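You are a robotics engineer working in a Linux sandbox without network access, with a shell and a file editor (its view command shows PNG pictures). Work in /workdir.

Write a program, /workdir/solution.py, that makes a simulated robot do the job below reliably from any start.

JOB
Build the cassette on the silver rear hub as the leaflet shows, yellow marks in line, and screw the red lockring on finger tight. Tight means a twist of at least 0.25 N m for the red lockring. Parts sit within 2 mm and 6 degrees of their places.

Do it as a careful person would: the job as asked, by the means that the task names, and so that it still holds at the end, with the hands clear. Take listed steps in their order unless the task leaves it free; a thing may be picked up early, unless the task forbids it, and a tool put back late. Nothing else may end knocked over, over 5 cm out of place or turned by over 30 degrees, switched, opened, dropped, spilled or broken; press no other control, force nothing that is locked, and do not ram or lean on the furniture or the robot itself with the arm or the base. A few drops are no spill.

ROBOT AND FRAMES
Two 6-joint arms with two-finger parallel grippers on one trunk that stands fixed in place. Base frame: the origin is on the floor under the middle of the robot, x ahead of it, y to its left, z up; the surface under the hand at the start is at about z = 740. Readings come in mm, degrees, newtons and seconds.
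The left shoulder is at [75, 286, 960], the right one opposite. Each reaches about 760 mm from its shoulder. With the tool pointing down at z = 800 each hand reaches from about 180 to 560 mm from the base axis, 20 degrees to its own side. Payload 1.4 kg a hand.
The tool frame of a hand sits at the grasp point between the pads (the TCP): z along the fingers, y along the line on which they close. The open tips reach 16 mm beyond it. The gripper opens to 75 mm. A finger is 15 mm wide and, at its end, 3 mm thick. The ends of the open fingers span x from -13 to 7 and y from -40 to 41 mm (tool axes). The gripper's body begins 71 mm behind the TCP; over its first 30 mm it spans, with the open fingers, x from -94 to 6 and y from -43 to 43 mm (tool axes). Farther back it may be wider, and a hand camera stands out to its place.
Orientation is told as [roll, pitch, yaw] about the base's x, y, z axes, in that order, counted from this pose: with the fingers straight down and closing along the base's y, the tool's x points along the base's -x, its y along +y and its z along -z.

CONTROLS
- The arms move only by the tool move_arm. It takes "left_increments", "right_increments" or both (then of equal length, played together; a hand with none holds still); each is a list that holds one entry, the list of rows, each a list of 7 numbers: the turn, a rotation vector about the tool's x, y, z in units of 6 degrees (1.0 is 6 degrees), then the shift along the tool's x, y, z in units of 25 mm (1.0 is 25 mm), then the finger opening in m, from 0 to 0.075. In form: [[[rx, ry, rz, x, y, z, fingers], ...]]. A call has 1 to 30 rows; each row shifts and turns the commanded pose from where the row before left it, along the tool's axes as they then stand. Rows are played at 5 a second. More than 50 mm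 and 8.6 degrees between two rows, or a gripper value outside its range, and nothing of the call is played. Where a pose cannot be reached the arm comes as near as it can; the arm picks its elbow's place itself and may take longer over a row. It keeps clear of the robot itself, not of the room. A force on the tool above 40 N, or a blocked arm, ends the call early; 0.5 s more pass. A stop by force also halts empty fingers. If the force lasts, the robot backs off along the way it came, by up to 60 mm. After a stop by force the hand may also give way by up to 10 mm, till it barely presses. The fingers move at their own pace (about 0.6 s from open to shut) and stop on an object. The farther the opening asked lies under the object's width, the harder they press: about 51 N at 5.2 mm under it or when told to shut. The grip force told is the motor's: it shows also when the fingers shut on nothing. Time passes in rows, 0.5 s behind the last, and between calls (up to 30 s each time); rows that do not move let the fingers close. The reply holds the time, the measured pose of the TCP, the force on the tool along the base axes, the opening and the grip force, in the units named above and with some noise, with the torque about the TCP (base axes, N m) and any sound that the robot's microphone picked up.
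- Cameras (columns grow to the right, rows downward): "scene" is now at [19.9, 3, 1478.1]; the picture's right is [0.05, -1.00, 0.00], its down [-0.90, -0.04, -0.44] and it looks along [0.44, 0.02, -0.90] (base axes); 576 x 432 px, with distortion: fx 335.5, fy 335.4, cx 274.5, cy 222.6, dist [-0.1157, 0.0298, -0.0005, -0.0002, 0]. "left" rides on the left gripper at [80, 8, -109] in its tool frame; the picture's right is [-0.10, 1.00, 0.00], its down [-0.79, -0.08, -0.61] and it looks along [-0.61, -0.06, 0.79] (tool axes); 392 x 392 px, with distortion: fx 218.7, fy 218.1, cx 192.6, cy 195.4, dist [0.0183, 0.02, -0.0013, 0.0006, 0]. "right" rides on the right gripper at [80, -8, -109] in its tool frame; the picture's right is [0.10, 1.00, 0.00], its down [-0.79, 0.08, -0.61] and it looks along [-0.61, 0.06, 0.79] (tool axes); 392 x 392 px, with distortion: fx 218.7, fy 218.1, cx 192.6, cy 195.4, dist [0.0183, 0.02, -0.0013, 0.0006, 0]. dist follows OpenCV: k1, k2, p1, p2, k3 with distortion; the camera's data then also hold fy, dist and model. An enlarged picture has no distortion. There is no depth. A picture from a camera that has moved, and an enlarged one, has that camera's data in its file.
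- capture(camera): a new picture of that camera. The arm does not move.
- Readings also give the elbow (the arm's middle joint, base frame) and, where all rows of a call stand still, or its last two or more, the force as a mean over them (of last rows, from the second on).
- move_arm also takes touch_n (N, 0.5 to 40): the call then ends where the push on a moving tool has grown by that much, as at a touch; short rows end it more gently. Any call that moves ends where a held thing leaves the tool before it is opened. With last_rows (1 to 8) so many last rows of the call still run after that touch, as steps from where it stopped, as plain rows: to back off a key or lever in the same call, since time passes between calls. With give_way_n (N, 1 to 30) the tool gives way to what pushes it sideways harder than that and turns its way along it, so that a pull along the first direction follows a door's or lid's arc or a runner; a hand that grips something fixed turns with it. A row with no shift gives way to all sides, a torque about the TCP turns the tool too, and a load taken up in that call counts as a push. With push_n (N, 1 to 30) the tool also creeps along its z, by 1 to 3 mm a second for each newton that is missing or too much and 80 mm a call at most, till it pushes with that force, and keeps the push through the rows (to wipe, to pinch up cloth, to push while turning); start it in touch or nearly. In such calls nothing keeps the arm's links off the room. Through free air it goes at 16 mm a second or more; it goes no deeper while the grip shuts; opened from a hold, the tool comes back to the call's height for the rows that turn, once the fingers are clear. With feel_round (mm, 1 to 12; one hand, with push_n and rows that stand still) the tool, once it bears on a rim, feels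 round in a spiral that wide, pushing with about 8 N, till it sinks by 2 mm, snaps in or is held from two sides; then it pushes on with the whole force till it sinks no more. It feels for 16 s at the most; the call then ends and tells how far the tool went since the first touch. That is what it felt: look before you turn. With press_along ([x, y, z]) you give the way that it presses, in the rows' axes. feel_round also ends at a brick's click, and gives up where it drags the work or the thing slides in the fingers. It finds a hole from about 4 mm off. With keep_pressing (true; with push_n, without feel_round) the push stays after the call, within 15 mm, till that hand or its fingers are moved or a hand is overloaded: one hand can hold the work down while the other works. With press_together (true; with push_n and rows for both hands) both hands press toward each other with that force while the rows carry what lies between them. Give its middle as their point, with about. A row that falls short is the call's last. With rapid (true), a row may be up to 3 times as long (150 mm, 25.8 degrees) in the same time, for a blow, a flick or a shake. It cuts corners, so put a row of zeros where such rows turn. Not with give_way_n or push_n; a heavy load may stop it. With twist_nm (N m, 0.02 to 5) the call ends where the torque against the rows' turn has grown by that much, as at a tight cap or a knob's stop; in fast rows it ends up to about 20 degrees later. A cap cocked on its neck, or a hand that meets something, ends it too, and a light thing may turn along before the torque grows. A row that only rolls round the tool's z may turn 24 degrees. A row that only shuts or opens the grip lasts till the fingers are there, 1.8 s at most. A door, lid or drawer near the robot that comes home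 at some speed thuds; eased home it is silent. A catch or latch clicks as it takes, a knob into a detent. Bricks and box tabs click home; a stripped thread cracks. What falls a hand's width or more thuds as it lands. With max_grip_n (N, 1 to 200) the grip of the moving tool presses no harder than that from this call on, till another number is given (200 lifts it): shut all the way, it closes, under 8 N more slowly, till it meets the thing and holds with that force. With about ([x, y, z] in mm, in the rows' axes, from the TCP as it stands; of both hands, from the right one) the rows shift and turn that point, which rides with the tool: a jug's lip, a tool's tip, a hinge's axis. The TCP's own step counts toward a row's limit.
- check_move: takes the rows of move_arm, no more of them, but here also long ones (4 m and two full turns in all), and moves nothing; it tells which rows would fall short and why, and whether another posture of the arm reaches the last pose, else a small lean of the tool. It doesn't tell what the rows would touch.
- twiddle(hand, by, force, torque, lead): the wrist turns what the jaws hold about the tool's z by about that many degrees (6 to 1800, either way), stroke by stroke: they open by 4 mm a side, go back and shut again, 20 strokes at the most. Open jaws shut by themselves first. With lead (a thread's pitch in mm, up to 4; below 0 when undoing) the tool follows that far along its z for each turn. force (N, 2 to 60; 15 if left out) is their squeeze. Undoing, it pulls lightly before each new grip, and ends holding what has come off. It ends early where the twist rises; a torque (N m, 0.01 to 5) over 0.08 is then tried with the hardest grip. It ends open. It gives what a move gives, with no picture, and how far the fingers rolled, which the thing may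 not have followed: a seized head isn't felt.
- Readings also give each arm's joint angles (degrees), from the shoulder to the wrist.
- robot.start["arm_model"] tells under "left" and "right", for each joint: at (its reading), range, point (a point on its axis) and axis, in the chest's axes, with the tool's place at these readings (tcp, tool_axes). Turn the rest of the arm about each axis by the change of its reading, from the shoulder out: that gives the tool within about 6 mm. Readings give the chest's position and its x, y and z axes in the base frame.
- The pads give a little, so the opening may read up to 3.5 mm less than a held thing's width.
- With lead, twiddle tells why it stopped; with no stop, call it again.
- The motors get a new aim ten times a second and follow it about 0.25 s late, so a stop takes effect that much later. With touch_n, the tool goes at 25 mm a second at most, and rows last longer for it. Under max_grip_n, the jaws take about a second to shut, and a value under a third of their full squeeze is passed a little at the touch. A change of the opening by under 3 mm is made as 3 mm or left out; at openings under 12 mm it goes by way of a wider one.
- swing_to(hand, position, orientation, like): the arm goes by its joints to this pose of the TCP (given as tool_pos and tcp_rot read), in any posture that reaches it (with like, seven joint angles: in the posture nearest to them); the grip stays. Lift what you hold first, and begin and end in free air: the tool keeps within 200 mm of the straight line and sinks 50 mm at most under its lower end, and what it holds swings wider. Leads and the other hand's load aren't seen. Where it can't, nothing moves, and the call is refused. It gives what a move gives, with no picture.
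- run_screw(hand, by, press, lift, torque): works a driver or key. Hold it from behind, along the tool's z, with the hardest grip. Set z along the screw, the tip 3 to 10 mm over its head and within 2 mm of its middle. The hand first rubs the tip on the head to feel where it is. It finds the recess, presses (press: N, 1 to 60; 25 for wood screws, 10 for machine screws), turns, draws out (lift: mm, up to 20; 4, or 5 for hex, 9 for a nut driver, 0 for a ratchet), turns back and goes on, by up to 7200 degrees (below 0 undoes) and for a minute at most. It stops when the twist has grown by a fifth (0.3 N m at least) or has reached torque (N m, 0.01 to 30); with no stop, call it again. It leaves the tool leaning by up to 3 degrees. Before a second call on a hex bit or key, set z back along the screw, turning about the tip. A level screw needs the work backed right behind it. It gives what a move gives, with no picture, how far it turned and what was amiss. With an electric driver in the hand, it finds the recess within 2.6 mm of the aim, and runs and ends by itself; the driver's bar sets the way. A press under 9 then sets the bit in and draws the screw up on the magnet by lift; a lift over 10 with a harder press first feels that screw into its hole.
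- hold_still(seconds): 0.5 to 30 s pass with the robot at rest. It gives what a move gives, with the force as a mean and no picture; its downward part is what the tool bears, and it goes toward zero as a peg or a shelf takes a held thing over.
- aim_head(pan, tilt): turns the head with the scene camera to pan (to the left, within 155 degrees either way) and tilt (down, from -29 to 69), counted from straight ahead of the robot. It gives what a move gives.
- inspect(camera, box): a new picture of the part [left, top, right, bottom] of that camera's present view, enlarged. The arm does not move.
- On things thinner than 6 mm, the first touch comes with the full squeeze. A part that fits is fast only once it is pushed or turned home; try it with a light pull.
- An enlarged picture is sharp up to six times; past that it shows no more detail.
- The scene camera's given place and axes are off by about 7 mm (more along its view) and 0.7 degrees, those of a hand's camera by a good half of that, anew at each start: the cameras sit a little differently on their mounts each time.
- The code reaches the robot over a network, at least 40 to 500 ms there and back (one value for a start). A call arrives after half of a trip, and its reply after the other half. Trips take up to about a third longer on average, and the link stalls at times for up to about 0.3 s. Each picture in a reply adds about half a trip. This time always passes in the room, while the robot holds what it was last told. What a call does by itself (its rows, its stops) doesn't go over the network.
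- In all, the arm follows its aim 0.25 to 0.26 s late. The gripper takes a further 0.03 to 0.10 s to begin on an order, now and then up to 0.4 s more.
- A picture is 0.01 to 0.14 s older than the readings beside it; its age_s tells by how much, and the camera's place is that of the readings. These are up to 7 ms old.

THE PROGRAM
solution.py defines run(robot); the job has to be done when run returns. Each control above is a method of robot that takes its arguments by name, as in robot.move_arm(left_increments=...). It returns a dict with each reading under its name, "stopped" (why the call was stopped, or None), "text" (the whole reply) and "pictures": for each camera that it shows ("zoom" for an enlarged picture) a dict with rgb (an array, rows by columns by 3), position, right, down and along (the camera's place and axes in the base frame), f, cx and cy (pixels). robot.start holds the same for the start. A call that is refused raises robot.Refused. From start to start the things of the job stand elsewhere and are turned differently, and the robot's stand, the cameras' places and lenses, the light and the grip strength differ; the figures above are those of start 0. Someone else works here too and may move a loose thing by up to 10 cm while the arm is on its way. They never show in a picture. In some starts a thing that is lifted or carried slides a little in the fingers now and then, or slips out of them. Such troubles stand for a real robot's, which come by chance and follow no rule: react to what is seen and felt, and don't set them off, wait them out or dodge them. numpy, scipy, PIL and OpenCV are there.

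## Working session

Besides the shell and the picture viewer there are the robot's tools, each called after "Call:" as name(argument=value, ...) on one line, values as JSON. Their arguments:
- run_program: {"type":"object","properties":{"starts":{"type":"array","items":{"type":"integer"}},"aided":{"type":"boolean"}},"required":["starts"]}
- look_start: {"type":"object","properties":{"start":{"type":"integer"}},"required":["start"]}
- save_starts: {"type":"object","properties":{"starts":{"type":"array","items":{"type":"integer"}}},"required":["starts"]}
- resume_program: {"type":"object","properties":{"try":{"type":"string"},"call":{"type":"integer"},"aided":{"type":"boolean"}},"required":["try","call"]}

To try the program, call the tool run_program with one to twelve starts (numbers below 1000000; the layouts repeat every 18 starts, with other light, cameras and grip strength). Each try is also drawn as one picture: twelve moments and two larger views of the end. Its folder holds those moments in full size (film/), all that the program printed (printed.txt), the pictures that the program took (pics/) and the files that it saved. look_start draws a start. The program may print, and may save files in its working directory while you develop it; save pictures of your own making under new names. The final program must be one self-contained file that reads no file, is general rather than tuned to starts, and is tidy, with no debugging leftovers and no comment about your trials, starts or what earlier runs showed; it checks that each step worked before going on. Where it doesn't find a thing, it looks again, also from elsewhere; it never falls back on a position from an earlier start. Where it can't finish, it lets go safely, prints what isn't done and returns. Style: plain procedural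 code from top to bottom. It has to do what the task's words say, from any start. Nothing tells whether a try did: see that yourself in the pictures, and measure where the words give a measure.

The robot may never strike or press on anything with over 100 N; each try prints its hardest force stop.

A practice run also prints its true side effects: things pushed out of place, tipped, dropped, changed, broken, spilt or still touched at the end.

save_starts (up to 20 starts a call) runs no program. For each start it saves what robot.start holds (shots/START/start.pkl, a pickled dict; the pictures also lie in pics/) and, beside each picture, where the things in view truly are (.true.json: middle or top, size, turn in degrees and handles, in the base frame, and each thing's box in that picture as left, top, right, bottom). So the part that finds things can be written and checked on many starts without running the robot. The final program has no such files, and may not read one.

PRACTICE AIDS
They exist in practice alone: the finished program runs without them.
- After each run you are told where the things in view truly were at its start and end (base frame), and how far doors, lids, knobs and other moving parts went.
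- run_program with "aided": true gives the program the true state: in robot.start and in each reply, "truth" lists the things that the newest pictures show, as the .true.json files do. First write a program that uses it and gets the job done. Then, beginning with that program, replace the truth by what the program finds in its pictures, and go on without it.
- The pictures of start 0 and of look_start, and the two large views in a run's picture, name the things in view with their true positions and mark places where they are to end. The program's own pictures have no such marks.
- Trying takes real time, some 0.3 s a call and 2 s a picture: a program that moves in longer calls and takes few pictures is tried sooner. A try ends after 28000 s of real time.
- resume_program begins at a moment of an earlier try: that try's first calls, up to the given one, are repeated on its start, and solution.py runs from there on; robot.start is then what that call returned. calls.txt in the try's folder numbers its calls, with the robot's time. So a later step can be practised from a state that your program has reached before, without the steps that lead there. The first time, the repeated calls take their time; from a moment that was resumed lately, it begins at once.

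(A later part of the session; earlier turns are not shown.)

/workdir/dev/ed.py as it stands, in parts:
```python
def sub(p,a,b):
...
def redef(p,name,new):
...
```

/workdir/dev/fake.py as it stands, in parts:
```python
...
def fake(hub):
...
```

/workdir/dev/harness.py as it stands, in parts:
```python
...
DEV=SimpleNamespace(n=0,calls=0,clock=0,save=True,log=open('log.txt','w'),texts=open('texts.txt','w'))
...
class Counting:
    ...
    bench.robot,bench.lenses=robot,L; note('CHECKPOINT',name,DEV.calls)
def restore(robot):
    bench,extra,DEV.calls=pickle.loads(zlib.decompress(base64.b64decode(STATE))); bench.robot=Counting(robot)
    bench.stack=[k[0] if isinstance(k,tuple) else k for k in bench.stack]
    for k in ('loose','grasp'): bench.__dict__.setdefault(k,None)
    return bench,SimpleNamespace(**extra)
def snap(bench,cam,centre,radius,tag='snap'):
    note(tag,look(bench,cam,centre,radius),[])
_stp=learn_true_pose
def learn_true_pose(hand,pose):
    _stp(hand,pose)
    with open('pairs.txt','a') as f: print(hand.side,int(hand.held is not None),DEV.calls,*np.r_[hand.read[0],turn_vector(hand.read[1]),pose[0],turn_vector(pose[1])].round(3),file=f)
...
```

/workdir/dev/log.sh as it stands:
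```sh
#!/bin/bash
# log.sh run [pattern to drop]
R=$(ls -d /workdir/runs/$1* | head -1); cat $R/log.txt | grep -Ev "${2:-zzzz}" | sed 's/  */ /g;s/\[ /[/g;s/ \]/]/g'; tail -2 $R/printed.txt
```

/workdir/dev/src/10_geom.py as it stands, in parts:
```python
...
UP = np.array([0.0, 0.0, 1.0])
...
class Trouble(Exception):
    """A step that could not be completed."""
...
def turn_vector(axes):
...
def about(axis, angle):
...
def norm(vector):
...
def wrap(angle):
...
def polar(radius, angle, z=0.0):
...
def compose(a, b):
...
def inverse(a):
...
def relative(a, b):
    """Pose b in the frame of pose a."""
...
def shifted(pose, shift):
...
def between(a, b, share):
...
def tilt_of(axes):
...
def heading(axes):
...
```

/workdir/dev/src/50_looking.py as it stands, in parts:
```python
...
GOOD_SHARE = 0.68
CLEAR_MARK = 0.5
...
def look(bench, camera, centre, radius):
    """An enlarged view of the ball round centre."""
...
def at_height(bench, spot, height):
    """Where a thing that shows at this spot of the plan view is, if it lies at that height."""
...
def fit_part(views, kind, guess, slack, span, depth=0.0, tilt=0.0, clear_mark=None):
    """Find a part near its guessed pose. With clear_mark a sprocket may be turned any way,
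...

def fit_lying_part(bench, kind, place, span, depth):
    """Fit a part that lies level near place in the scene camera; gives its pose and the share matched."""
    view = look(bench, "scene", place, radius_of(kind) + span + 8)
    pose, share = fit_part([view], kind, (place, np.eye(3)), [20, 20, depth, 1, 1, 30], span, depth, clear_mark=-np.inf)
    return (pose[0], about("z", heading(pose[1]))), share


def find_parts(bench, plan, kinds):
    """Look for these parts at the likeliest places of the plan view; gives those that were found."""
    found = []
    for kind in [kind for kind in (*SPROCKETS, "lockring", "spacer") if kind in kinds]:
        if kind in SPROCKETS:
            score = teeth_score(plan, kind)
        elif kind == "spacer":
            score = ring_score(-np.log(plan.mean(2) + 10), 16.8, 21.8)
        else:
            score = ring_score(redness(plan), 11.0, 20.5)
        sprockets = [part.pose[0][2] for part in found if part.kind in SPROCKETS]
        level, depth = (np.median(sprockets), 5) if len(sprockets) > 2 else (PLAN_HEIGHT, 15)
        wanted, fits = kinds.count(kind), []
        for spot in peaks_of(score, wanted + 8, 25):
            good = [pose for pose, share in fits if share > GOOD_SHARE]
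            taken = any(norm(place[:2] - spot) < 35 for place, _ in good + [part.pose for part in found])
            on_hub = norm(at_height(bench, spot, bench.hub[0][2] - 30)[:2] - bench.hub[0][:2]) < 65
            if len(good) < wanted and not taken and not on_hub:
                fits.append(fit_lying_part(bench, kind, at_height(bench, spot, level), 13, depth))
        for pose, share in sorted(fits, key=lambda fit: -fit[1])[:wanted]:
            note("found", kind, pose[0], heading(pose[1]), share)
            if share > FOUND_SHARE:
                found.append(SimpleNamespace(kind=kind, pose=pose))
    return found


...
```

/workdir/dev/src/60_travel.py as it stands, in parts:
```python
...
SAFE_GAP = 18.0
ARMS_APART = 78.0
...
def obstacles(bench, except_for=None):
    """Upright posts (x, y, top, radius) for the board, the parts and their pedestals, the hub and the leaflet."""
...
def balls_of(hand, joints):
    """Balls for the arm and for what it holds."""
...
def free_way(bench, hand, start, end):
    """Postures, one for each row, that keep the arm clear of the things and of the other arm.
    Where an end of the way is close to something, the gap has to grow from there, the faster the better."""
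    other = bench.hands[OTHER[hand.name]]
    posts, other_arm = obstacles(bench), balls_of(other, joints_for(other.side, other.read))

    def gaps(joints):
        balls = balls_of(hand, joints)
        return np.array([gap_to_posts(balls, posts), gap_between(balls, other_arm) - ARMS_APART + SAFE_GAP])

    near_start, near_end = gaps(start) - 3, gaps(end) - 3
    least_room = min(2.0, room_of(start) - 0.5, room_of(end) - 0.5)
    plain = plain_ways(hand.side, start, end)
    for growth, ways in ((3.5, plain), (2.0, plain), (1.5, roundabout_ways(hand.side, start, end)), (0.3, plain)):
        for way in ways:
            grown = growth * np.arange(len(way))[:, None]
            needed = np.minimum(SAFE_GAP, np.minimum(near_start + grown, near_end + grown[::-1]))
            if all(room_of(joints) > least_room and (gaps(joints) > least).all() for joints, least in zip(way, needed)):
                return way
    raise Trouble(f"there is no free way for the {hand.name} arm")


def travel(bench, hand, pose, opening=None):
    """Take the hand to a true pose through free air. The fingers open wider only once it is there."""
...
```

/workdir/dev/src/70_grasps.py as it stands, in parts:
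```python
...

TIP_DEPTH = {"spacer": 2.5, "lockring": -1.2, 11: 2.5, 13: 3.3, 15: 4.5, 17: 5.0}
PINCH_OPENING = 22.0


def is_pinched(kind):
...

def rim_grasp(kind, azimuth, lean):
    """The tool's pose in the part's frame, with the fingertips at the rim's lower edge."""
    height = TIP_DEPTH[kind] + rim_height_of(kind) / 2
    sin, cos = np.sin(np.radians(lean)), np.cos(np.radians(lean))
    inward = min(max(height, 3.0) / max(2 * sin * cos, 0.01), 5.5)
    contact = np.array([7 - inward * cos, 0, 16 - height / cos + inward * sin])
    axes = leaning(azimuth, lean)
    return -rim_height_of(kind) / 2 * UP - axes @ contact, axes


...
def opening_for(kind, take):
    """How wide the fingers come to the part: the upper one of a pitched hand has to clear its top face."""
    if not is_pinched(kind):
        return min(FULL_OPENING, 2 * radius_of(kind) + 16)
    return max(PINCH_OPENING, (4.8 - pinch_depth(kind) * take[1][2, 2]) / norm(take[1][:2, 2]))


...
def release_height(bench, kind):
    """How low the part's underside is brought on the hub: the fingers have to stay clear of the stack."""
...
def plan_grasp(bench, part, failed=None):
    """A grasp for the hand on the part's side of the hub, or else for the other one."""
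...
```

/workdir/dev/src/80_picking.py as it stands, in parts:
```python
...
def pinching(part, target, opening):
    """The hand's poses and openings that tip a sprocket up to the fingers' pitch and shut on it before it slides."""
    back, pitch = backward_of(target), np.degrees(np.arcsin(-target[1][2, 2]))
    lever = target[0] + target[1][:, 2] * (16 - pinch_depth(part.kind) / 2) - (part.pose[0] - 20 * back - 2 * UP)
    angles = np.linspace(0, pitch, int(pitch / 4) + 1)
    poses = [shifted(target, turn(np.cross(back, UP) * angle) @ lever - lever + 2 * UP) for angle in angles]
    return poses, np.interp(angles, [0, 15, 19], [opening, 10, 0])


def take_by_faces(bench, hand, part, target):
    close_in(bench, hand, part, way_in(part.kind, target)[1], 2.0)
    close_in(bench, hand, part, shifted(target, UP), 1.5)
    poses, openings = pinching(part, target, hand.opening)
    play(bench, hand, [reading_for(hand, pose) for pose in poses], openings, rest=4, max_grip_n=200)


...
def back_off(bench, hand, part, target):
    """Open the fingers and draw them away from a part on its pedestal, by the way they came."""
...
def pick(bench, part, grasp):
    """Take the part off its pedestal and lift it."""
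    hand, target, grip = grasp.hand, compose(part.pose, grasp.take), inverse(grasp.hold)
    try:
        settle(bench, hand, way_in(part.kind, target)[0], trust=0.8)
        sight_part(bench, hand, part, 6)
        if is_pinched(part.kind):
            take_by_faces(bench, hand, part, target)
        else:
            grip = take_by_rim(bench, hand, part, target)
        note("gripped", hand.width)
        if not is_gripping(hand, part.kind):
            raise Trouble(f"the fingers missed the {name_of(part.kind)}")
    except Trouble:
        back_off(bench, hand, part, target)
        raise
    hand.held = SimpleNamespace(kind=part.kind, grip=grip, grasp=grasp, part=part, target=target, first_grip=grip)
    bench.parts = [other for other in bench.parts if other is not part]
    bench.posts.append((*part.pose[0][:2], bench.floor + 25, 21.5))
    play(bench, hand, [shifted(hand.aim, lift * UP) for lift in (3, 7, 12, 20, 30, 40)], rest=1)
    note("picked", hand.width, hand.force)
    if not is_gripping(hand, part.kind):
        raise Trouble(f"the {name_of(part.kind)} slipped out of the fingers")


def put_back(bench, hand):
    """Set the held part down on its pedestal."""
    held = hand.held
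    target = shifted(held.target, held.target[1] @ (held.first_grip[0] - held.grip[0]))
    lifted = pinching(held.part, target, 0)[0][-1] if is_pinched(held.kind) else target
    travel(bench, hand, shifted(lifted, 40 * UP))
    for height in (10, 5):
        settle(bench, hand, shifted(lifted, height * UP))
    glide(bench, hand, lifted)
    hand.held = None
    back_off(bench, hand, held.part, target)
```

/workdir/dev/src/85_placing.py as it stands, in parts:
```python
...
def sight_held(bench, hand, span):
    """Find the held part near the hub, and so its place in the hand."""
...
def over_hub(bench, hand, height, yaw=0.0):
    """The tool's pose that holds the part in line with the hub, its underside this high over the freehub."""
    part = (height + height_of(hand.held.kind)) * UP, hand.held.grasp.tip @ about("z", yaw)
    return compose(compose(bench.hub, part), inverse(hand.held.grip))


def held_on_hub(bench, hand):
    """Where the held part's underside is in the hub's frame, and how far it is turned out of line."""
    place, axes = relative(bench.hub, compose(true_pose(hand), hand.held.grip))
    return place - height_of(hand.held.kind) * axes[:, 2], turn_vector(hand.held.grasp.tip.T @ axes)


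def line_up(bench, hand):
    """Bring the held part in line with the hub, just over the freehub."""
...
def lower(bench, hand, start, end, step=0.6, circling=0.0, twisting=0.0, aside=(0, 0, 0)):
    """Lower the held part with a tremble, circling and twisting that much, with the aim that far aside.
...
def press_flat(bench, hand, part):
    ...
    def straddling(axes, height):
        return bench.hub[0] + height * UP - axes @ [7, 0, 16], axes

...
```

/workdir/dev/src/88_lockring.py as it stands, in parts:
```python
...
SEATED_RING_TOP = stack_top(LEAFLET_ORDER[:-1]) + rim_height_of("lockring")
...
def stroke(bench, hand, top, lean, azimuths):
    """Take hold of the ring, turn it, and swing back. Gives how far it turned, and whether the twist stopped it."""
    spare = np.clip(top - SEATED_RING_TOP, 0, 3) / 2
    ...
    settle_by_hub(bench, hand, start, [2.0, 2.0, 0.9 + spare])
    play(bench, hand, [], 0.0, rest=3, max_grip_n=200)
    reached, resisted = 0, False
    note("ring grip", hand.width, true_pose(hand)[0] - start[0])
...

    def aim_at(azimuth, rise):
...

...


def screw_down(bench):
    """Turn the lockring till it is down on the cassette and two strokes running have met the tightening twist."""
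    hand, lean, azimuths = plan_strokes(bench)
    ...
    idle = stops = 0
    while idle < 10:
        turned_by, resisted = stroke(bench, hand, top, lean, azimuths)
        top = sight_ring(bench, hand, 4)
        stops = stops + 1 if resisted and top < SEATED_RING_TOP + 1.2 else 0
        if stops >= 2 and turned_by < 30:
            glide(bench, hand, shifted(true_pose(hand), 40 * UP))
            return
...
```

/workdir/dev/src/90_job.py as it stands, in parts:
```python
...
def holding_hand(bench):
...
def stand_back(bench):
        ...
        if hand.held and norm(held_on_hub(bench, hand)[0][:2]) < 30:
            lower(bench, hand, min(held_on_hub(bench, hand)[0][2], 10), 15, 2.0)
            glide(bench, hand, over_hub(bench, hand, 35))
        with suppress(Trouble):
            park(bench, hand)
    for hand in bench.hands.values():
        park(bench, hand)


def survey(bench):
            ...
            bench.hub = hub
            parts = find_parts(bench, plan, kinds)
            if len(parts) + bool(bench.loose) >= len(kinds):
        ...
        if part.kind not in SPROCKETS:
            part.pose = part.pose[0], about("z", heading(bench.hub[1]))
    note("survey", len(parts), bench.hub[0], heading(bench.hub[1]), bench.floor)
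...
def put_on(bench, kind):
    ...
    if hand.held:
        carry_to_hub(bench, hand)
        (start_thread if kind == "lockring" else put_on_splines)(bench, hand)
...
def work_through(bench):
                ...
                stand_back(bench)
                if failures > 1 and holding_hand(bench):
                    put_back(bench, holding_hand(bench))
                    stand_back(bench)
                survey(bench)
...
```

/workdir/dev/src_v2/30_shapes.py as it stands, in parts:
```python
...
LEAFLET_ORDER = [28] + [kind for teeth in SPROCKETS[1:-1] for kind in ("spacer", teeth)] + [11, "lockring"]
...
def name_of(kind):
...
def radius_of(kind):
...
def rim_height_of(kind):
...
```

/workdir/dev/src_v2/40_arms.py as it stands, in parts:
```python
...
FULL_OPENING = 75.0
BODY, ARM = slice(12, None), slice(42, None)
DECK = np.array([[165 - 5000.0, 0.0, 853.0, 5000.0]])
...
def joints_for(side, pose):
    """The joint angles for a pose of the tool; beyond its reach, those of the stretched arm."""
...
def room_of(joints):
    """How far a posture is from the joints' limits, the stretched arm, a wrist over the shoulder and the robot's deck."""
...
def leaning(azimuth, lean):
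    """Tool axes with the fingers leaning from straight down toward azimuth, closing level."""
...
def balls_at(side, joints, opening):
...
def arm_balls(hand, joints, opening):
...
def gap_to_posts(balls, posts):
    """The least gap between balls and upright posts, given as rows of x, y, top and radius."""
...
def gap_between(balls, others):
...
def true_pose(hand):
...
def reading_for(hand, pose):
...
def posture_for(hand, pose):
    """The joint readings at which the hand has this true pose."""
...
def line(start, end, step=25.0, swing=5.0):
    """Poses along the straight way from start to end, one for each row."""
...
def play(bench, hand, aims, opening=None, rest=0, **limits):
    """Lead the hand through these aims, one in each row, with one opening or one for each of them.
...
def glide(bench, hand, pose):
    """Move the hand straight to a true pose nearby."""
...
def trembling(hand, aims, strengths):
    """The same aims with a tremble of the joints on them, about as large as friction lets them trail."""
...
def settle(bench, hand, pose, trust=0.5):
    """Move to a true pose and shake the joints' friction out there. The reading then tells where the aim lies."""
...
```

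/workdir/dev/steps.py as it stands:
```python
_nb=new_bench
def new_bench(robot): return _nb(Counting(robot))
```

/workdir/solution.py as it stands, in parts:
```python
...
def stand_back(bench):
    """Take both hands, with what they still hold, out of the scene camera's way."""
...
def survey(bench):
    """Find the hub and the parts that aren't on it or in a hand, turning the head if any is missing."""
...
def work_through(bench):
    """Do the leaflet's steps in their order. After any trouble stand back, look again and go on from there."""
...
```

View /workdir/pics/a.png

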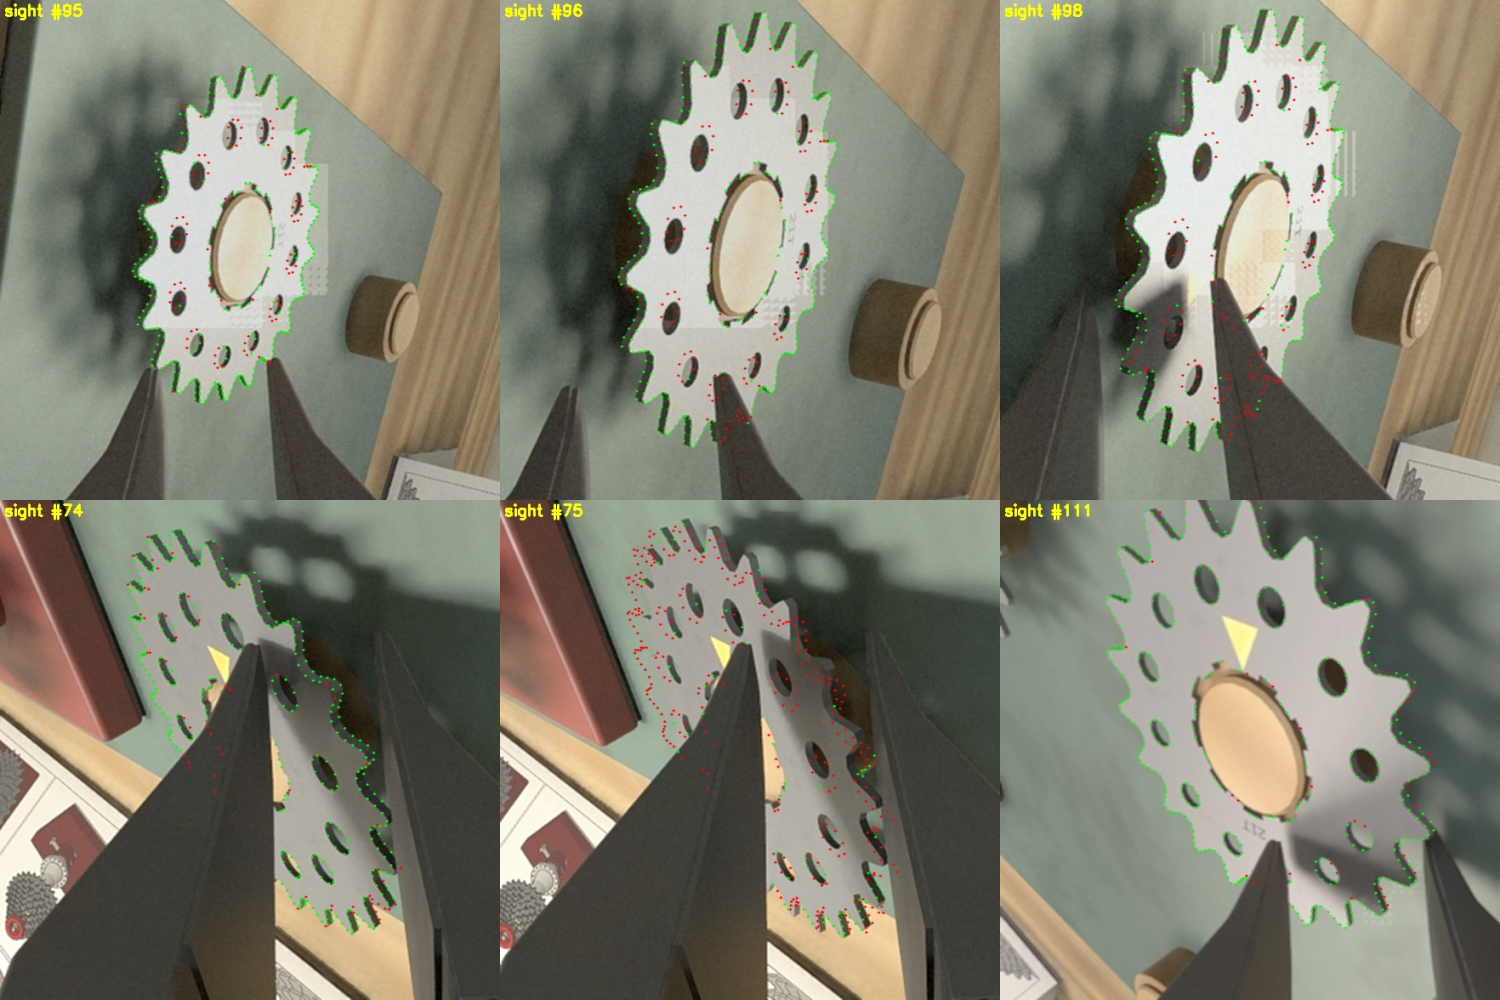

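```bash
cd /workdir && rm -rf dev/src_v3 && cp -r dev/src dev/src_v3 && cat > /tmp/e.py <<'EOF'
exec(open('/workdir/dev/ed.py').read())
# 1 arms apart applies to the arms only
sub('src/60_travel.py','''    posts, other_arm = obstacles(bench), balls_of(other, joints_for(other.side, other.read))

    def gaps(joints):
        balls = balls_of(hand, joints)
        return np.array([gap_to_posts(balls, posts), gap_between(balls, other_arm) - ARMS_APART + SAFE_GAP])
''','''    posts, others = obstacles(bench), balls_of(other, joints_for(other.side, other.read))

    def gaps(joints):
        balls = balls_of(hand, joints)
        return np.array([min(gap_to_posts(balls, posts), gap_between(balls, others)),
                         gap_between(balls[UNLADEN], others[UNLADEN]) - ARMS_APART + SAFE_GAP])
''')
sub('src/40_arms.py','BODY, ARM = slice(12, None), slice(42, None)','BODY, ARM, UNLADEN = slice(12, None), slice(42, None), slice(51)')
# 2 rim grasp
redef('src/70_grasps.py','rim_grasp','''
def rim_grasp(kind, azimuth, lean):
    """The tool's pose in the part's frame. The low corner of the leaning fingers reaches past the rim's
    lower edge by the tip depth, and the rim meets them in the middle of their breadth."""
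    height, slope = max(TIP_DEPTH[kind] + rim_height_of(kind) / 2, 3.0), np.tan(np.radians(max(lean, 1)))
    corner = polar(height * slope - min(height * (slope + 1 / slope) / 2, 5.5), azimuth, -rim_height_of(kind) - TIP_DEPTH[kind])
    axes = leaning(azimuth, lean)
    return corner - axes @ FINGER_CORNER, axes
''')
sub('src/70_grasps.py','"lockring": -1.2,','"lockring": -1.0,')
sub('src/70_grasps.py','PINCH_OPENING = 22.0\n','FINGER_CORNER = np.array([7.0, 0.0, 16.0])\nPINCH_OPENING = 22.0\n')
sub('src/85_placing.py','axes @ [7, 0, 16]','axes @ FINGER_CORNER')
sub('src/70_grasps.py','(4.8 - pinch_depth','(7.8 - pinch_depth')
sub('src/80_picking.py','shifted(target, UP), 1.5)','shifted(target, 2 * UP), 1.5)')
sub('src/80_picking.py','np.degrees(np.arcsin(-target[1][2, 2]))','np.degrees(np.arcsin(-target[1][:, 2] @ part.pose[1][:, 2]))')
# 4 strokes
sub('src/88_lockring.py','''    play(bench, hand, [], 0.0, rest=3, max_grip_n=200)
''','''    with suppress(Trouble):
        play(bench, hand, [], 0.0, rest=3, max_grip_n=200)
''')
sub('src/88_lockring.py','''    while idle < 10:''','''    while idle < 14:''')
sub('src/88_lockring.py','''        stops = stops + 1 if resisted and top < SEATED_RING_TOP + 1.2 else 0
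        if stops >= 2 and turned_by < 30:
''','''        stops = (stops if turned_by < 30 else 0) + (resisted and top < SEATED_RING_TOP + 1.2)
        if stops == 2:
''')
sub('src/88_lockring.py','and two strokes running have met the tightening twist.','and has met the tightening twist twice without turning freely in between.')
sub('src/88_lockring.py','"""Turn the lockring till it is down on the cassette and has met the tightening twist twice without turning freely in between."""','"""Turn the lockring till it is down on the cassette and meets the tightening twist, and does so again."""')
# held
sub('src/80_picking.py','''grasp=grasp, part=part, target=target, first_grip=grip)''','''grasp=grasp, yaw=0.0, part=part, bearings=(hand.shift, hand.twist))''')
redef('src/80_picking.py','put_back','''
def askew_of(held):
    """How far the part is turned in the fingers, against the grasp that was planned."""
    return heading(held.grasp.hold[1] @ held.grip[1])


def put_back(bench, hand):
    """Set the held part down on its pedestal."""
    held, part = hand.held, hand.held.part
    target = compose(part.pose, held.grasp.take)
    part.pose = part.pose[0], part.pose[1] @ about("z", askew_of(held))
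    if is_pinched(held.kind):
        lifted = pinching(part, target, 0)[0][-1]
    else:
        lifted = target = compose(part.pose, inverse(held.grip))
    travel(bench, hand, shifted(lifted, 40 * UP))
    hand.shift, hand.twist = held.bearings
    for _ in range(6):
        settle(bench, hand, shifted(lifted, 7 * UP))
        if norm((true_pose(hand)[0] - lifted[0])[:2]) < 0.8:
            break
    settle(bench, hand, lifted)
    hand.held = None
    bench.parts.append(part)
    back_off(bench, hand, part, target)
''')
sub('src/85_placing.py','''hand.held.grasp.tip @ about("z", yaw)''','''hand.held.grasp.tip @ about("z", hand.held.yaw + yaw)''')
sub('src/85_placing.py','''turn_vector(hand.held.grasp.tip.T @ axes)''','''turn_vector(hand.held.grasp.tip.T @ axes @ about("z", -hand.held.yaw))''')
redef('src/85_placing.py','carry_to_hub','''
def room_on_hub(bench, hand, yaw):
    """The room that the arm has to lower the held part when that is turned this far out of line."""
    if abs(wrap(yaw - askew_of(hand.held))) > 30:
        return -np.inf
    heights = (19, release_height(bench, hand.held.kind))
    return min(room_of(posture_for(hand, over_hub(bench, hand, height, yaw - hand.held.yaw))) for height in heights)


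def approach(bench, hand, yaw):
    """Come down to just over the axle, with the held part turned this far out of line."""
    hand.held.yaw = yaw
    settle(bench, hand, over_hub(bench, hand, 19), trust=0.8)
    sight_held(bench, hand, 5)


def pinch_anew(bench, hand):
    """Rest a sprocket that sits askew in the fingers on top of the splines, and pinch it further round."""
    askew = askew_of(hand.held)
    yaws = [yaw for yaw in askew + np.arange(-28, 29, 2) if abs(yaw) > 6 and room_on_hub(bench, hand, yaw) > 1] or [askew]
    approach(bench, hand, min(yaws, key=abs))
    swing = min(np.subtract(yaws, hand.held.yaw), key=lambda swing: abs(swing - askew))
    line_up(bench, hand)
    lower(bench, hand, 3, -3)
    resting = compose(true_pose(hand), hand.held.grip)
    play(bench, hand, [reading_for(hand, over_hub(bench, hand, -1, yaw)) for yaw in np.r_[0, 0, 0, np.linspace(0, swing, 12)]],
         PINCH_OPENING)
    settle(bench, hand, over_hub(bench, hand, 0, swing))
    hand.held.grip = relative(true_pose(hand), resting)
    play(bench, hand, [], 0.0, rest=5, max_grip_n=200)
    lower(bench, hand, 0, 19, 2.0)
    sight_held(bench, hand, 12)


def carry_to_hub(bench, hand):
    """Bring the held part over the hub with its mark to the stripe."""
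    hand.held.yaw = askew_of(hand.held)
    travel(bench, hand, over_hub(bench, hand, 36))
    sight_held(bench, hand, 20)
    for _ in range(8):
        if room_on_hub(bench, hand, 0) > -1:
            return approach(bench, hand, 0.0)
        if is_pinched(hand.held.kind):
            pinch_anew(bench, hand)
    raise Trouble(f"the {name_of(hand.held.kind)} sits too far askew in the fingers")
''')
sub('src/90_job.py','''            lower(bench, hand, min(held_on_hub(bench, hand)[0][2], 10), 15, 2.0)
            glide(bench, hand, over_hub(bench, hand, 35))
''','''            aims = line(hand.aim, shifted(hand.aim, max(38 - held_on_hub(bench, hand)[0][2], 0) * UP), 2.5)
            play(bench, hand, trembling(hand, aims, np.linspace(1.4, 0, len(aims))), rest=1)
''')
sub('src/90_job.py','''                if failures > 1 and holding_hand(bench):
                    put_back(bench, holding_hand(bench))
''','''                if failures > 1 and holding_hand(bench) and not is_pinched(holding_hand(bench).held.kind):
                    put_back(bench, holding_hand(bench))
''')
# 7 survey with tilt and remembered turn
redef('src/50_looking.py','fit_lying_part','''
def fit_lying_part(bench, kind, place, depth, tilt):
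    """Fit a part that lies near place in the scene camera, level or else tipped by up to tilt; gives its pose
    and the share matched. A sprocket seen before keeps its turn unless its mark clearly shows another."""
    view = look(bench, "scene", place, radius_of(kind) + 21)
    turns = [heading(part.pose[1]) for part in bench.parts if part.kind == kind]
    guess, clear_mark = (place, about("z", turns[0] if turns else 0)), CLEAR_MARK if turns else -np.inf
    pose, share = fit_part([view], kind, guess, [20, 20, depth, 1, 1, 30], 13, depth, 0, clear_mark)
    if tilt and share < GOOD_SHARE:
        tipped = fit_part([view], kind, guess, [20, 20, depth, tilt, tilt, 30], 13, depth, tilt, clear_mark)
        if tipped[1] > share + 0.12:
            return tipped
    return (pose[0], about("z", heading(pose[1]))), share
''')
sub('src/50_looking.py','def find_parts(bench, plan, kinds):','def find_parts(bench, plan, kinds, tilt):')
sub('src/50_looking.py','at_height(bench, spot, level), 13, depth))','at_height(bench, spot, level), depth, tilt))')
sub('src/50_looking.py','heading(pose[1]), share)','heading(pose[1]), tilt_of(pose[1]), share)')
sub('src/90_job.py','parts = find_parts(bench, plan, kinds)','parts = find_parts(bench, plan, kinds, 25 if pan else 0)')
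sub('src/90_job.py','''part.pose = part.pose[0], about("z", heading(bench.hub[1]))''','''part.pose = part.pose[0], part.pose[1] @ about("z", heading(bench.hub[1]) - heading(part.pose[1]))''')
EOF
python3 /tmp/e.py && python3 - <<'EOF'
exec(open('/workdir/dev/dv.py').read())
print(len(balls_at(1,np.array([0,30,90,30,90,0.]),40.)))
new=rim_grasp
src=open('/workdir/dev/src_v3/70_grasps.py').read(); ns=dict(globals()); exec(src,ns)
for k in ('spacer',17,11,'lockring'):
    print(k,[ (new(k,30,l)[0]-ns['rim_grasp'](k,30,l)[0]).round(2) for l in (0,10,25,45)])
EOF
cat dev/fake.py | head -60
```

```text
51
spacer [array([0.06, 0.03, 0.  ]), array([0., 0., 0.]), array([-0., -0.,  0.]), array([ 0.,  0., -0.])]
17 [array([0.09, 0.05, 0.  ]), array([ 0., -0.,  0.]), array([-0., -0.,  0.]), array([0., 0., 0.])]
11 [array([0.05, 0.03, 0.  ]), array([ 0., -0.,  0.]), array([-0., -0.,  0.]), array([ 0.,  0., -0.])]
lockring [array([ 0.05,  0.03, -0.2 ]), array([ 0.3 ,  0.17, -0.2 ]), array([ 0.79,  0.45, -0.2 ]), array([ 1.69,  0.97, -0.2 ])]
LAY={28:(15,325,-78),24:(20,170,-105),21:(-145,335,-70),19:(-130,210,-98),15:(-145,100,-108),17:(30,-140,-76),11:(35,-243,-102),13:(35,-335,-81)}
HUBS=[(435,-5),(485,-5),(435,-55),(485,95),(435,45),(535,-55),(485,-55),(535,45),(535,-5),(485,-105),(435,95)]
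def fake(hub):
    b=new_bench(SimpleNamespace(start=pickle.load(open('shots/0/start.pkl','rb'))))
    b.hub=(np.array([*hub,880.]),about('z',180)); H=np.array([*hub,0.])
    b.parts=[SimpleNamespace(kind=N,pose=(H+(x,y,773.8 if N==11 else 770.8),about('z',a-90))) for N,(x,y,a) in LAY.items()]
    b.parts+=[SimpleNamespace(kind='spacer',pose=(H+(x,y,773.8),about('z',180))) for x in(-75,-160) for y in(-125,-200,-275)]
    b.parts+=[SimpleNamespace(kind='lockring',pose=(H+(-110,-350,771),about('z',180)))]
    b.floor=749
    return b
```

```bash
cd /workdir && cat > /tmp/e.py <<'EOF'
exec(open('/workdir/dev/ed.py').read())
sub('src/80_picking.py','''    held, part = hand.held, hand.held.part
    target = compose(part.pose, held.grasp.take)
    part.pose = part.pose[0], part.pose[1] @ about("z", askew_of(held))
    if is_pinched(held.kind):
        lifted''','''    held = hand.held
    part = SimpleNamespace(kind=held.kind, pose=(held.home[0], held.home[1] @ about("z", askew_of(held))))
    if is_pinched(held.kind):
        target = compose(held.home, held.grasp.take)
        lifted''')
sub('src/80_picking.py','part=part, bearings','home=part.pose, bearings')
sub('harness.py','''def restore(robot):
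    bench,extra,DEV.calls=pickle.loads(zlib.decompress(base64.b64decode(STATE))); bench.robot=Counting(robot)
''','''def restore(robot):
    r=robot.hold_still(seconds=0.5)
    S=[(pickle.loads(zlib.decompress(base64.b64decode(s))),stop) for s,stop in STATES]
    (bench,extra,DEV.calls),DEV.stop=min(S,key=lambda s:sum(norm(h.read[0]-r[h.name+'_tool_pos']) for h in s[0][0].hands.values())); bench.robot=Counting(robot); DEV.calls+=1
    for h in bench.hands.values():
        if h.held:
            h.held.__dict__.setdefault('yaw',0.); h.held.__dict__.setdefault('bearings',(h.shift,h.twist))
            if not hasattr(h.held,'home'): h.held.home=h.held.part.pose
    DEV.first_failures=extra.get('failures',0)
''')
EOF
python3 /tmp/e.py; cat > dev/mk.sh <<'EOF'
#!/bin/bash
# mk.sh experiment.py [run:checkpoint:stop ...]
cd /workdir; for f in dev/src/*.py; do cat $f; echo; echo; done > solution.py; cat dev/harness.py dev/steps.py $1 >> solution.py
shift; echo "STATES=[]" >> solution.py
for a in "$@"; do IFS=: read r c s <<< "$a"; echo "STATES.append(('$(cat runs/$r/cp_$c.txt)',(${s:-99},${c#*_})))" >> solution.py; grep "CHECKPOINT $c " runs/$r/log.txt | sed "s/^/$r /"; done; python3 -m py_compile solution.py
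EOF
cat > dev/res.py <<'EOF'
TRIES=4
class Enough(Exception): pass
_cp=checkpoint
def checkpoint(bench,name):
    _cp(bench,name)
    if len(bench.stack)>=DEV.stop[0]: raise Enough
def run(robot):
    bench,x=restore(robot)
    try:
        if DEV.stop[1]: stand_back(bench); survey(bench)
        work_through(bench); print('done')
    except Trouble as t: print('Not finished',t)
    except Enough: print('enough')
    stand_back(bench)
EOF
dev/mk.sh dev/res.py 035_start67:4_1:5 035_start53:4_0:5 035_start53:15_1 035_start56:2_1:3 035_start58:2_3:3 && python3 dev/lint.py solution.py
```

```text
035_start67 [247 405s] CHECKPOINT 4_1 247
035_start53 [185 341s] CHECKPOINT 4_0 185
035_start53 [898 1777s] CHECKPOINT 15_1 898
035_start56 [154 266s] CHECKPOINT 2_1 154
035_start58 [354 445s] CHECKPOINT 2_3 354
unused local finger_outline {'eye'}
unused local pick {None}
unused local note {'w'}
unused local run {None, 'x'}
unused ['run', 'snap', 'time', 'turned']
```

Call:
resume_program(try="035_start67", call=247, aided=true)

```text
start 67: the program ran to its end; ended at 531 s after 73 calls; force stops 0; side effects: none; picture: runs/036_start67/film.png
truly, at the start (base frame, mm): twenty-eight-tooth sprocket middle [450.0, 420.0, 770.0], turned -78.0 degrees; black spacer ring middle [275.0, -30.0, 772.0], turned -90.0 degrees; twenty-four-tooth sprocket middle [455.0, 265.0, 770.0], turned -105.0 degrees; black spacer ring middle [275.0, -105.0, 772.0], turned -90.0 degrees; twenty-one-tooth sprocket middle [290.0, 430.0, 770.0], turned -70.0 degrees; black spacer ring middle [275.0, -180.0, 772.0], turned -90.0 degrees; nineteen-tooth sprocket middle [305.0, 305.0, 770.0], turned -98.0 degrees; black spacer ring middle [360.0, -30.0, 772.0], turned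 -90.0 degrees; seventeen-tooth sprocket middle [465.0, -45.0, 770.0], turned -76.0 degrees; black spacer ring middle [360.0, -105.0, 772.0], turned -90.0 degrees; fifteen-tooth sprocket middle [290.0, 195.0, 770.0], turned -108.0 degrees; black spacer ring middle [360.0, -180.0, 772.0], turned -90.0 degrees; thirteen-tooth sprocket middle [470.0, -240.0, 770.0], turned -81.0 degrees; eleven-tooth sprocket middle [470.0, -148.0, 771.0], turned -102.0 degrees; red lockring middle [325.0, -255.0, 766.0], turned -90.0 degrees; silver rear hub middle [435.0, 95.0, 819.0], turned -90.0 degrees
truly, at the end (base frame, mm): twenty-eight-tooth sprocket middle [435.0, 95.0, 848.0], turned -90.0 degrees; black spacer ring middle [435.0, 95.0, 855.0], turned -90.0 degrees; twenty-four-tooth sprocket middle [435.0, 95.0, 853.0], turned -90.0 degrees; black spacer ring middle [275.0, -105.0, 772.0], turned -90.0 degrees; twenty-one-tooth sprocket middle [435.0, 95.0, 857.0], turned -90.0 degrees; black spacer ring middle [275.0, -180.0, 772.0], turned -90.0 degrees; nineteen-tooth sprocket middle [305.0, 305.0, 770.0], turned -98.0 degrees; black spacer ring middle [435.0, 95.0, 850.0], turned -92.0 degrees; seventeen-tooth sprocket middle [465.0, -45.0, 770.0], turned -76.0 degrees; black spacer ring middle [360.0, -105.0, 772.0], turned -90.0 degrees; fifteen-tooth sprocket middle [290.0, 195.0, 770.0], turned -108.0 degrees; black spacer ring middle [360.0, -180.0, 772.0], turned -90.0 degrees; thirteen-tooth sprocket middle [470.0, -240.0, 770.0], turned -81.0 degrees; eleven-tooth sprocket middle [470.0, -148.0, 771.0], turned -102.0 degrees; red lockring middle [325.0, -255.0, 766.0], turned -90.0 degrees
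enough
```

Call:
resume_program(try="035_start53", call=185, aided=true)

```text
start 53: the program ran to its end; ended at 646 s after 214 calls; force stops 0; side effects: none; picture: runs/037_start53/film.png
truly, at the start (base frame, mm): twenty-eight-tooth sprocket middle [550.0, 320.0, 770.0], turned -78.0 degrees; black spacer ring middle [375.0, -130.0, 772.0], turned -90.0 degrees; twenty-four-tooth sprocket middle [555.0, 165.0, 770.0], turned -105.0 degrees; black spacer ring middle [375.0, -205.0, 772.0], turned -90.0 degrees; twenty-one-tooth sprocket middle [390.0, 330.0, 770.0], turned -70.0 degrees; black spacer ring middle [375.0, -280.0, 772.0], turned -90.0 degrees; nineteen-tooth sprocket middle [405.0, 205.0, 770.0], turned -98.0 degrees; black spacer ring middle [460.0, -130.0, 772.0], turned -90.0 degrees; seventeen-tooth sprocket middle [565.0, -145.0, 770.0], turned -76.0 degrees; black spacer ring middle [460.0, -205.0, 772.0], turned -90.0 degrees; fifteen-tooth sprocket middle [390.0, 95.0, 770.0], turned -108.0 degrees; black spacer ring middle [460.0, -280.0, 772.0], turned -90.0 degrees; thirteen-tooth sprocket middle [570.0, -340.0, 770.0], turned -81.0 degrees; eleven-tooth sprocket middle [570.0, -248.0, 771.0], turned -102.0 degrees; red lockring middle [425.0, -355.0, 766.0], turned -90.0 degrees
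truly, at the end (base frame, mm): twenty-eight-tooth sprocket middle [535.0, -5.0, 848.0], turned -90.0 degrees; black spacer ring middle [535.0, -5.0, 855.0], turned -89.0 degrees; twenty-four-tooth sprocket middle [535.0, -5.0, 853.0], turned -90.0 degrees; black spacer ring middle [375.0, -205.0, 772.0], turned -90.0 degrees; twenty-one-tooth sprocket middle [539.0, -13.0, 877.0], turned -130.0 degrees; black spacer ring middle [375.0, -280.0, 772.0], turned -90.0 degrees; nineteen-tooth sprocket middle [405.0, 205.0, 770.0], turned -98.0 degrees; seventeen-tooth sprocket middle [565.0, -145.0, 770.0], turned -76.0 degrees; black spacer ring middle [460.0, -205.0, 772.0], turned -90.0 degrees; fifteen-tooth sprocket middle [390.0, 95.0, 770.0], turned -108.0 degrees; black spacer ring middle [460.0, -280.0, 772.0], turned -90.0 degrees; thirteen-tooth sprocket middle [570.0, -340.0, 770.0], turned -81.0 degrees; eleven-tooth sprocket middle [570.0, -248.0, 771.0], turned -102.0 degrees; red lockring middle [425.0, -355.0, 766.0], turned -90.0 degrees
Looking again, because the 21-tooth sprocket can't be made out in the hand.
Looking again, because the 21-tooth sprocket can't be made out on the hub.
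Looking again, because the 21-tooth sprocket can't be made out on the hub.
Not finished the 21-tooth sprocket can't be made out on the hub
```

```bash
cd /workdir && dev/log.sh 036 'found|TRUTH|hub scene|mark .* 0.00' | cut -c1-120 | head -60; dev/log.sh 037 'found|TRUTH|hub scene|mark .* 0.00' | cut -c1-120 | head -70
```

```text
[252 421s] settled [0.6 0.7 -1.5 -0.1 -0. -0.]
[255 433s] settled [-0.4 1.2 -3.4 0.6 -0.1 -0.1]
[278 434s] survey 10 [439.5 88.6 890.2] 179.91 757.99
[278 434s] CHECKPOINT 4_0 278
[282 448s] hub hand #2 0.78 [1.7 0.2 -2.6 0.1 0.4 -0.]
[283 448s] hub hand #3 0.78 [0. 0.1 -0.1 -0. -0. -0.]
[287 459s] held #5 0.89 [0.5 -0. 0.3 -0.1 -0.1 0.]
[287 459s] on hub [-0.8 -1.3 37.3] [-0.2 -0. 0.3]
[288 464s] settled [-0.3 0. -2.1 0.2 -0.1 0.1]
[290 464s] held #7 0.91 [-0.5 -0.5 -1.2 0. 0. -0.1]
[290 464s] on hub [0.7 0.5 15.5] [-0.2 0.1 0.]
[291 468s] settled [-0.2 0.3 -0.2 0.1 0.1 0.]
[293 468s] held #9 0.94 [0.4 0.3 -0.3 0.1 0.1 0.]
[293 468s] on hub [-0.2 -0.5 2.5] [-0.2 -0.2 0.]
[294 472s] lower -3 [-0.1 -0.2 -0.6] [0. 0.1 -0.1] [-1.3 0.1 1.4]
[296 480s] settled [0.9 0.7 2.3 -0.1 -0.1 -0.2]
[298 484s] lower 19 [1.2 -0.2 17.] [0.1 -0.4 -0.2] [-0.8 0.8 -0.7]
[300 484s] held #11 0.92 [-1.8 -1.6 4.8 -0.1 0. -0.2]
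[300 484s] on hub [2.9 1.4 21.8] [0.2 -0.4 -0.3]
[301 490s] settled [-0.3 0.2 0.3 0. 0.3 0.]
[303 490s] held #13 0.89 [0.2 0.6 -0.8 0.1 0. 0.]
[303 490s] on hub [0.1 -0.8 18.6] [-0.1 -0.3 0.]
[304 494s] settled [-0.1 -0.9 -0.4 0. 0.3 -0.1]
[306 494s] held #15 0.92 [0.1 0.2 -0. 0.1 0.1 -0.]
[306 494s] on hub [0.1 0.6 2.6] [-0.1 -0.3 -0.1]
[307 499s] lower -8 [-0.1 0.1 -7.9] [-0.2 0. -0.] [0.1 0.6 -1.1]
[308 502s] lower -17.55 [-0.3 -0.1 -16.8] [0.1 0.2 0.1] [-1.4 -0.6 -0.6]
[310 502s] held #17 0.84 [-0. -0.2 -0.3 0.1 0. -0.]
[310 502s] on hub [-0.3 0.1 -17.1] [-0. 0.2 0.1]
[314 507s] seated #19 0.86 [-0.5 -0.1 -0.4] [-0. 0. 0.]
[314 507s] CHECKPOINT 5_0 314
[317 519s] settled [-0.7 -0.6 -1.9 -0.3 -0.3 0.1]
[320 531s] settled [-0.3 0.6 0.7 -0.1 -0. -0.1]
enough
[186 0s] CHECKPOINT 4_0 186
[186 0s] PART 21 left [10.7 21.8 0.9] 4.00
[189 351s] hub hand #2 0.79 [2.2 -0.3 2.8 0.2 -0.2 0.1]
[190 351s] hub hand #3 0.78 [0.1 0.1 -0.1 0. 0. -0.]
[192 359s] sight #4 0.76 [-1.1 -0.4 -1.5 -0.1 0.1 0.1]
[193 365s] settled [1.6 -2.6 -2.4 -0.8 -0.3 -0.2]
[194 365s] sight #5 0.73 [0.2 0.7 -0.4 -0. -0. 0.1]
[195 369s] settled [-0.3 1.2 0.6 0.1 -0.1 0.3]
[196 369s] sight #6 0.71 [-0.2 -0.1 0.4 0. -0. -0.]
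[196 369s] close_in [0. -0.8 -0.5 -0.1 0.3 -0.4]
[197 374s] settled [-0.2 -1. -0.1 -0.2 0. 0.1]
[198 374s] sight #7 0.70 [0.3 0.3 0.3 0.1 -0.1 -0.1]
[198 374s] close_in [0.3 1.2 0.2 0.3 0.1 -0.3]
[199 378s] gripped 1.10
[200 380s] picked 1.10 [0.1 0.8 -2.2]
[203 385s] mark -85.71 5.80
[203 385s] held #9 0.91 [-1.2 -4. -2.6 -3.2 7.5 -84.3]
[203 385s] on hub [4.1 4.6 28.7] [0.1 -2.1 -84.6]
[204 392s] settled [-0.3 -0.4 -6.5 0.4 1.3 0.1]
[206 392s] held #11 0.91 [0.1 1.4 -0.7 0.1 -0.2 -0.1]
[206 392s] on hub [0.3 -1.2 11.] [-0.5 -1. -0.1]
[207 397s] settled [-0.7 0.3 -1.2 0.2 0.3 -0.1]
[209 397s] held #13 0.90 [0.7 0.9 0.2 -0. -0. 0.1]
[209 397s] on hub [0.1 -1.3 1.7] [-0.2 -0.2 0.]
[210 401s] settled [-0.2 0.4 -0.6 0.1 0.1 -0.1]
[212 401s] held #15 0.87 [-0.5 -0.6 -0.1 -0. 0. -0.1]
[212 401s] on hub [0.8 0.1 2.2] [-0.1 -0.1 -0.1]
[213 406s] lower -3 [-0.7 0.5 0.8] [0.4 0.5 -0.1] [-0.1 0.9 0.4]
[215 413s] settled [2.1 -0.2 8.9 -0.3 -1.5 0.2]
[217 418s] lower 19 [0.2 0.3 12.7] [-0.1 -0.8 -0.] [0.1 0.8 -2.1]
[219 418s] mark -34.29 5.60
[219 418s] held #17 0.91 [8.7 -6.2 9.3 -0.7 1.4 -22.7]
[219 418s] on hub [-8.5 6.4 22.1] [-0.1 -0.4 -22.8]
[220 426s] settled [-1.3 0.2 -3.4 0.2 0.9 -0.]
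[222 426s] held #19 0.89 [-0.1 0.8 -1.5 0.3 -0.3 -0.3]
[222 426s] on hub [1.5 -1.1 13.4] [-0.6 -0.6 -0.3]
[223 430s] settled [0.1 0.4 -1.3 -0. 0.2 -0.1]
[225 430s] held #21 0.85 [0.2 0. 0. -0. 0.1 -0.]
[225 430s] on hub [-0.1 -0.4 1.7] [0.1 -0.2 -0.2]
[226 435s] lower -3 [-0.4 0.1 0.7] [0.1 0.4 -0.1] [-0.7 -0.4 -0.7]
[228 442s] settled [1.3 -1.1 6.3 -0.3 -1.1 -0.2]
[230 448s] lower 19 [0.6 -0.7 15.] [-0.3 -1. 0.3] [0.4 0.3 -2.1]
[232 448s] held #23 0.89 [2.5 -7.4 6.4 0.1 0.1 -4.2]
[232 448s] on hub [-1.9 6.7 21.5] [-0.5 -0.7 -3.9]
[233 454s] settled [-1.2 0.5 -4.2 0.1 0.8 0.1]
[235 454s] held #25 0.89 [-0.2 1.1 -1.1 0.3 -0.1 -0.2]
[235 454s] on hub [1.4 -1.8 13.1] [-0.5 -0.7 -0.1]
[236 459s] settled [1. 0.5 0.6 0.1 0.1 0.1]
[238 459s] held #27 0.85 [0.2 0.5 -0.1 0.1 0. 0.]
[238 459s] on hub [-1.2 -1.1 3.4] [-0.1 -0.1 0.1]
[239 464s] settled [0.3 -0.5 0.9 0.1 -0.3 0.]
[241 464s] held #29 0.85 [0.4 0.7 0.2 -0.1 -0. 0.]
[241 464s] on hub [-0.7 -0.3 4.2] [-0.1 0.3 0.]
[242 468s] lower -3 [-0. 0.1 -0.2] [0.2 0.3 -0.1] [-0.6 1. 0.]
[244 475s] settled [0. 0.8 3.3 -0.3 -0.6 -0.]
[246 481s] lower 19 [0.2 -0.6 16.8] [-0.2 -1. 0.1] [-0.1 -0.4 -0.9]
[248 481s] held #31 0.89 [0. -1.1 4.7 0.4 -0.1 0.3]
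[248 481s] on hub [0.2 0.4 21.5] [-0.6 -0.9 0.4]
[249 487s] settled [-0.7 0.3 -0.3 0. 0.3 0.2]
[251 487s] held #33 0.85 [0. 1.5 -0.6 -0.2 -0.3 -0.1]
[251 487s] on hub [0.6 -2. 17.9] [0.2 -0.1 0.]
[252 492s] settled [0.5 -0.2 -0.9 -0. 0.2 -0.]
[254 492s] held #35 0.83 [0.2 0.5 -0.2 -0.1 -0.1 0.]
[254 492s] on hub [-0.6 -0.4 1.8] [0.1 -0.1 -0.]
[255 496s] lower -3 [-0.5 0.6 0.2] [-0. 0.6 -0.1] [0.2 -0.1 0.4]
[257 504s] settled [0.2 -1.3 5.7 -0.1 -1.1 -0.3]
[259 509s] lower 19 [-0. -0.2 21.1] [0.1 0.7 0.1] [-0.7 -0.9 0.2]
[261 509s] mark -34.29 -0.14
[261 509s] held #37 0.18 [-5.2 -7.8 -13.2 1.3 -1.2 0.6]
[261 509s] TROUBLE the 21-tooth sprocket can't be made out in the hand
```

```bash
cd /workdir && cat > dev/t16.py <<'EOF'
exec(open('dev/dv.py').read()); exec(open('dev/fake.py').read())
for hub in [(435,95),(435,-55),(485,-5),(535,-5),(535,45),(485,-105)]:
    b=fake(hub)
    for kind in (28,21,17):
        b.stack=LEAFLET_ORDER[:LEAFLET_ORDER.index(kind)]
        part=[p for p in b.parts if p.kind==kind][0]; g=plan_grasp(b,part); h=g.hand
        h.held=SimpleNamespace(kind=kind,grip=inverse(g.hold),grasp=g,yaw=0.)
        posts=obstacles(b); out=[]
        for yaw in range(-120,121,10):
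            J=[posture_for(h,over_hub(b,h,z,yaw)) for z in (19,release_height(b,kind))]
            r=min(room_of(j) for j in J); gp=gap_to_posts(arm_balls(h,J[1],2 if is_pinched(kind) else 70)[BODY],posts)
            out.append(f'{max(r,-9):3.0f}'+('*' if gp<1 else ' '))
        print(hub,kind,h.name[0],''.join(out)); h.held=None
EOF
python3 dev/t16.py
```

```text
(435, 95) 28 l  -9* -9* -9* -9* -9* -9* -9* -9* -9* -9*  2   6   9  -5  -9  -9  -9* -9* -9* -9* -9* -9* -9* -9  -9 
(435, 95) 21 l  -9* -9* -9* -9* -9* -9* -9* -9* -9* -9* -9* -1   5  -2  -9  -9  -9  -9  -9* -9* -9* -9* -9* -9* -9 
(435, 95) 17 r  -9  -9  -9  -9  -9  -9  -6   7  13  16  19  20  20  19  17  14   9  -0  -9  -9  -9  -9  -9  -9  -9 
(435, -55) 28 l  -9* -9* -9* -9  -9  -9* -9* -9* -9* -9*  3* 11  20   9   0  -7  -9  -9  -9* -9* -9* -5* -9* -9  -9*
(435, -55) 21 l  -9* -9* -9* -9* -9  -9  -9* -9* -9* -9* -9*  2* 12  12   4  -2  -8  -9  -9  -9  -9* -9* -5* -9* -9 
(435, -55) 17 r  -9  -4   6  10  12  13  15  17  18  19  20  21  21  21  21  21  21  20  19  18  16  15  13  11   9 
(485, -5) 28 l  -9* -9* -9  -9  -9  -9  -9  -9  -9  -9   4  13  18   8  -0  -7  -9  -9  -9  -9  -7  -2  -4  -9  -9 
(485, -5) 21 l  -9* -9* -9* -9* -9  -9  -9  -9* -9  -9*  1* 10  17  10   3  -3  -8  -9  -9  -9  -9  -7  -1   0  -9 
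(485, -5) 17 r  -9  -9  -9  -9  -9  -9   1   9  13  17  19  20  21  21  20  19  16  13   8   1  -9  -9  -9  -9  -9 
(535, -5) 28 l  -9* -9* -9  -9  -9  -9  -9  -9  -9  -9   3  12  22  13   5  -1  -5  -8  -8  -6  -2   4   8  -9* -9 
(535, -5) 21 l  -9* -9* -9* -9  -9  -9  -9  -9  -9  -9  -1   8  19  14   8   2  -2  -5  -6  -5  -2   3   9   4  -9 
(535, -5) 17 r  -9  -9  -9  -9  -9  -9  -9  -9   2  11  17  20  22  23  23  21  18  14   6  -9  -9  -9  -9  -9  -9 
(535, 45) 28 l  -9* -9* -9  -9  -9  -9  -9  -9  -9  -9   7  17  18   9   1  -5  -9  -9  -9  -6  -2   3  -6  -9  -9 
(535, 45) 21 l  -9* -9* -9* -9  -9  -9  -9  -9  -9  -9   3  13  19  11   4  -2  -7  -9  -9  -7  -3   1   5  -9* -9 
(535, 45) 17 r  -9  -9  -9  -9  -9  -9  -9  -9  -0  11  17  20  21  22  20  17  12   3  -9  -9  -9  -9  -9  -9  -9 
(485, -105) 28 l  -9* -9  -9  -9  -9  -9  -9  -9  -9  -9   4* 14  19  12   5  -0  -4  -6  -5  -2   2   1   3  -9  -9 
(485, -105) 21 l  -9* -9* -9  -9  -9  -9  -9  -9  -9  -9  -2* 10  20  21  14   8   3  -0  -2  -1   1   5   9   5  -9 
(485, -105) 17 r  -8  -2   2   5   9  13  16  19  20  21  21  22  22  22  22  21  21  20  19  16  12   9   5   1  -2 
```

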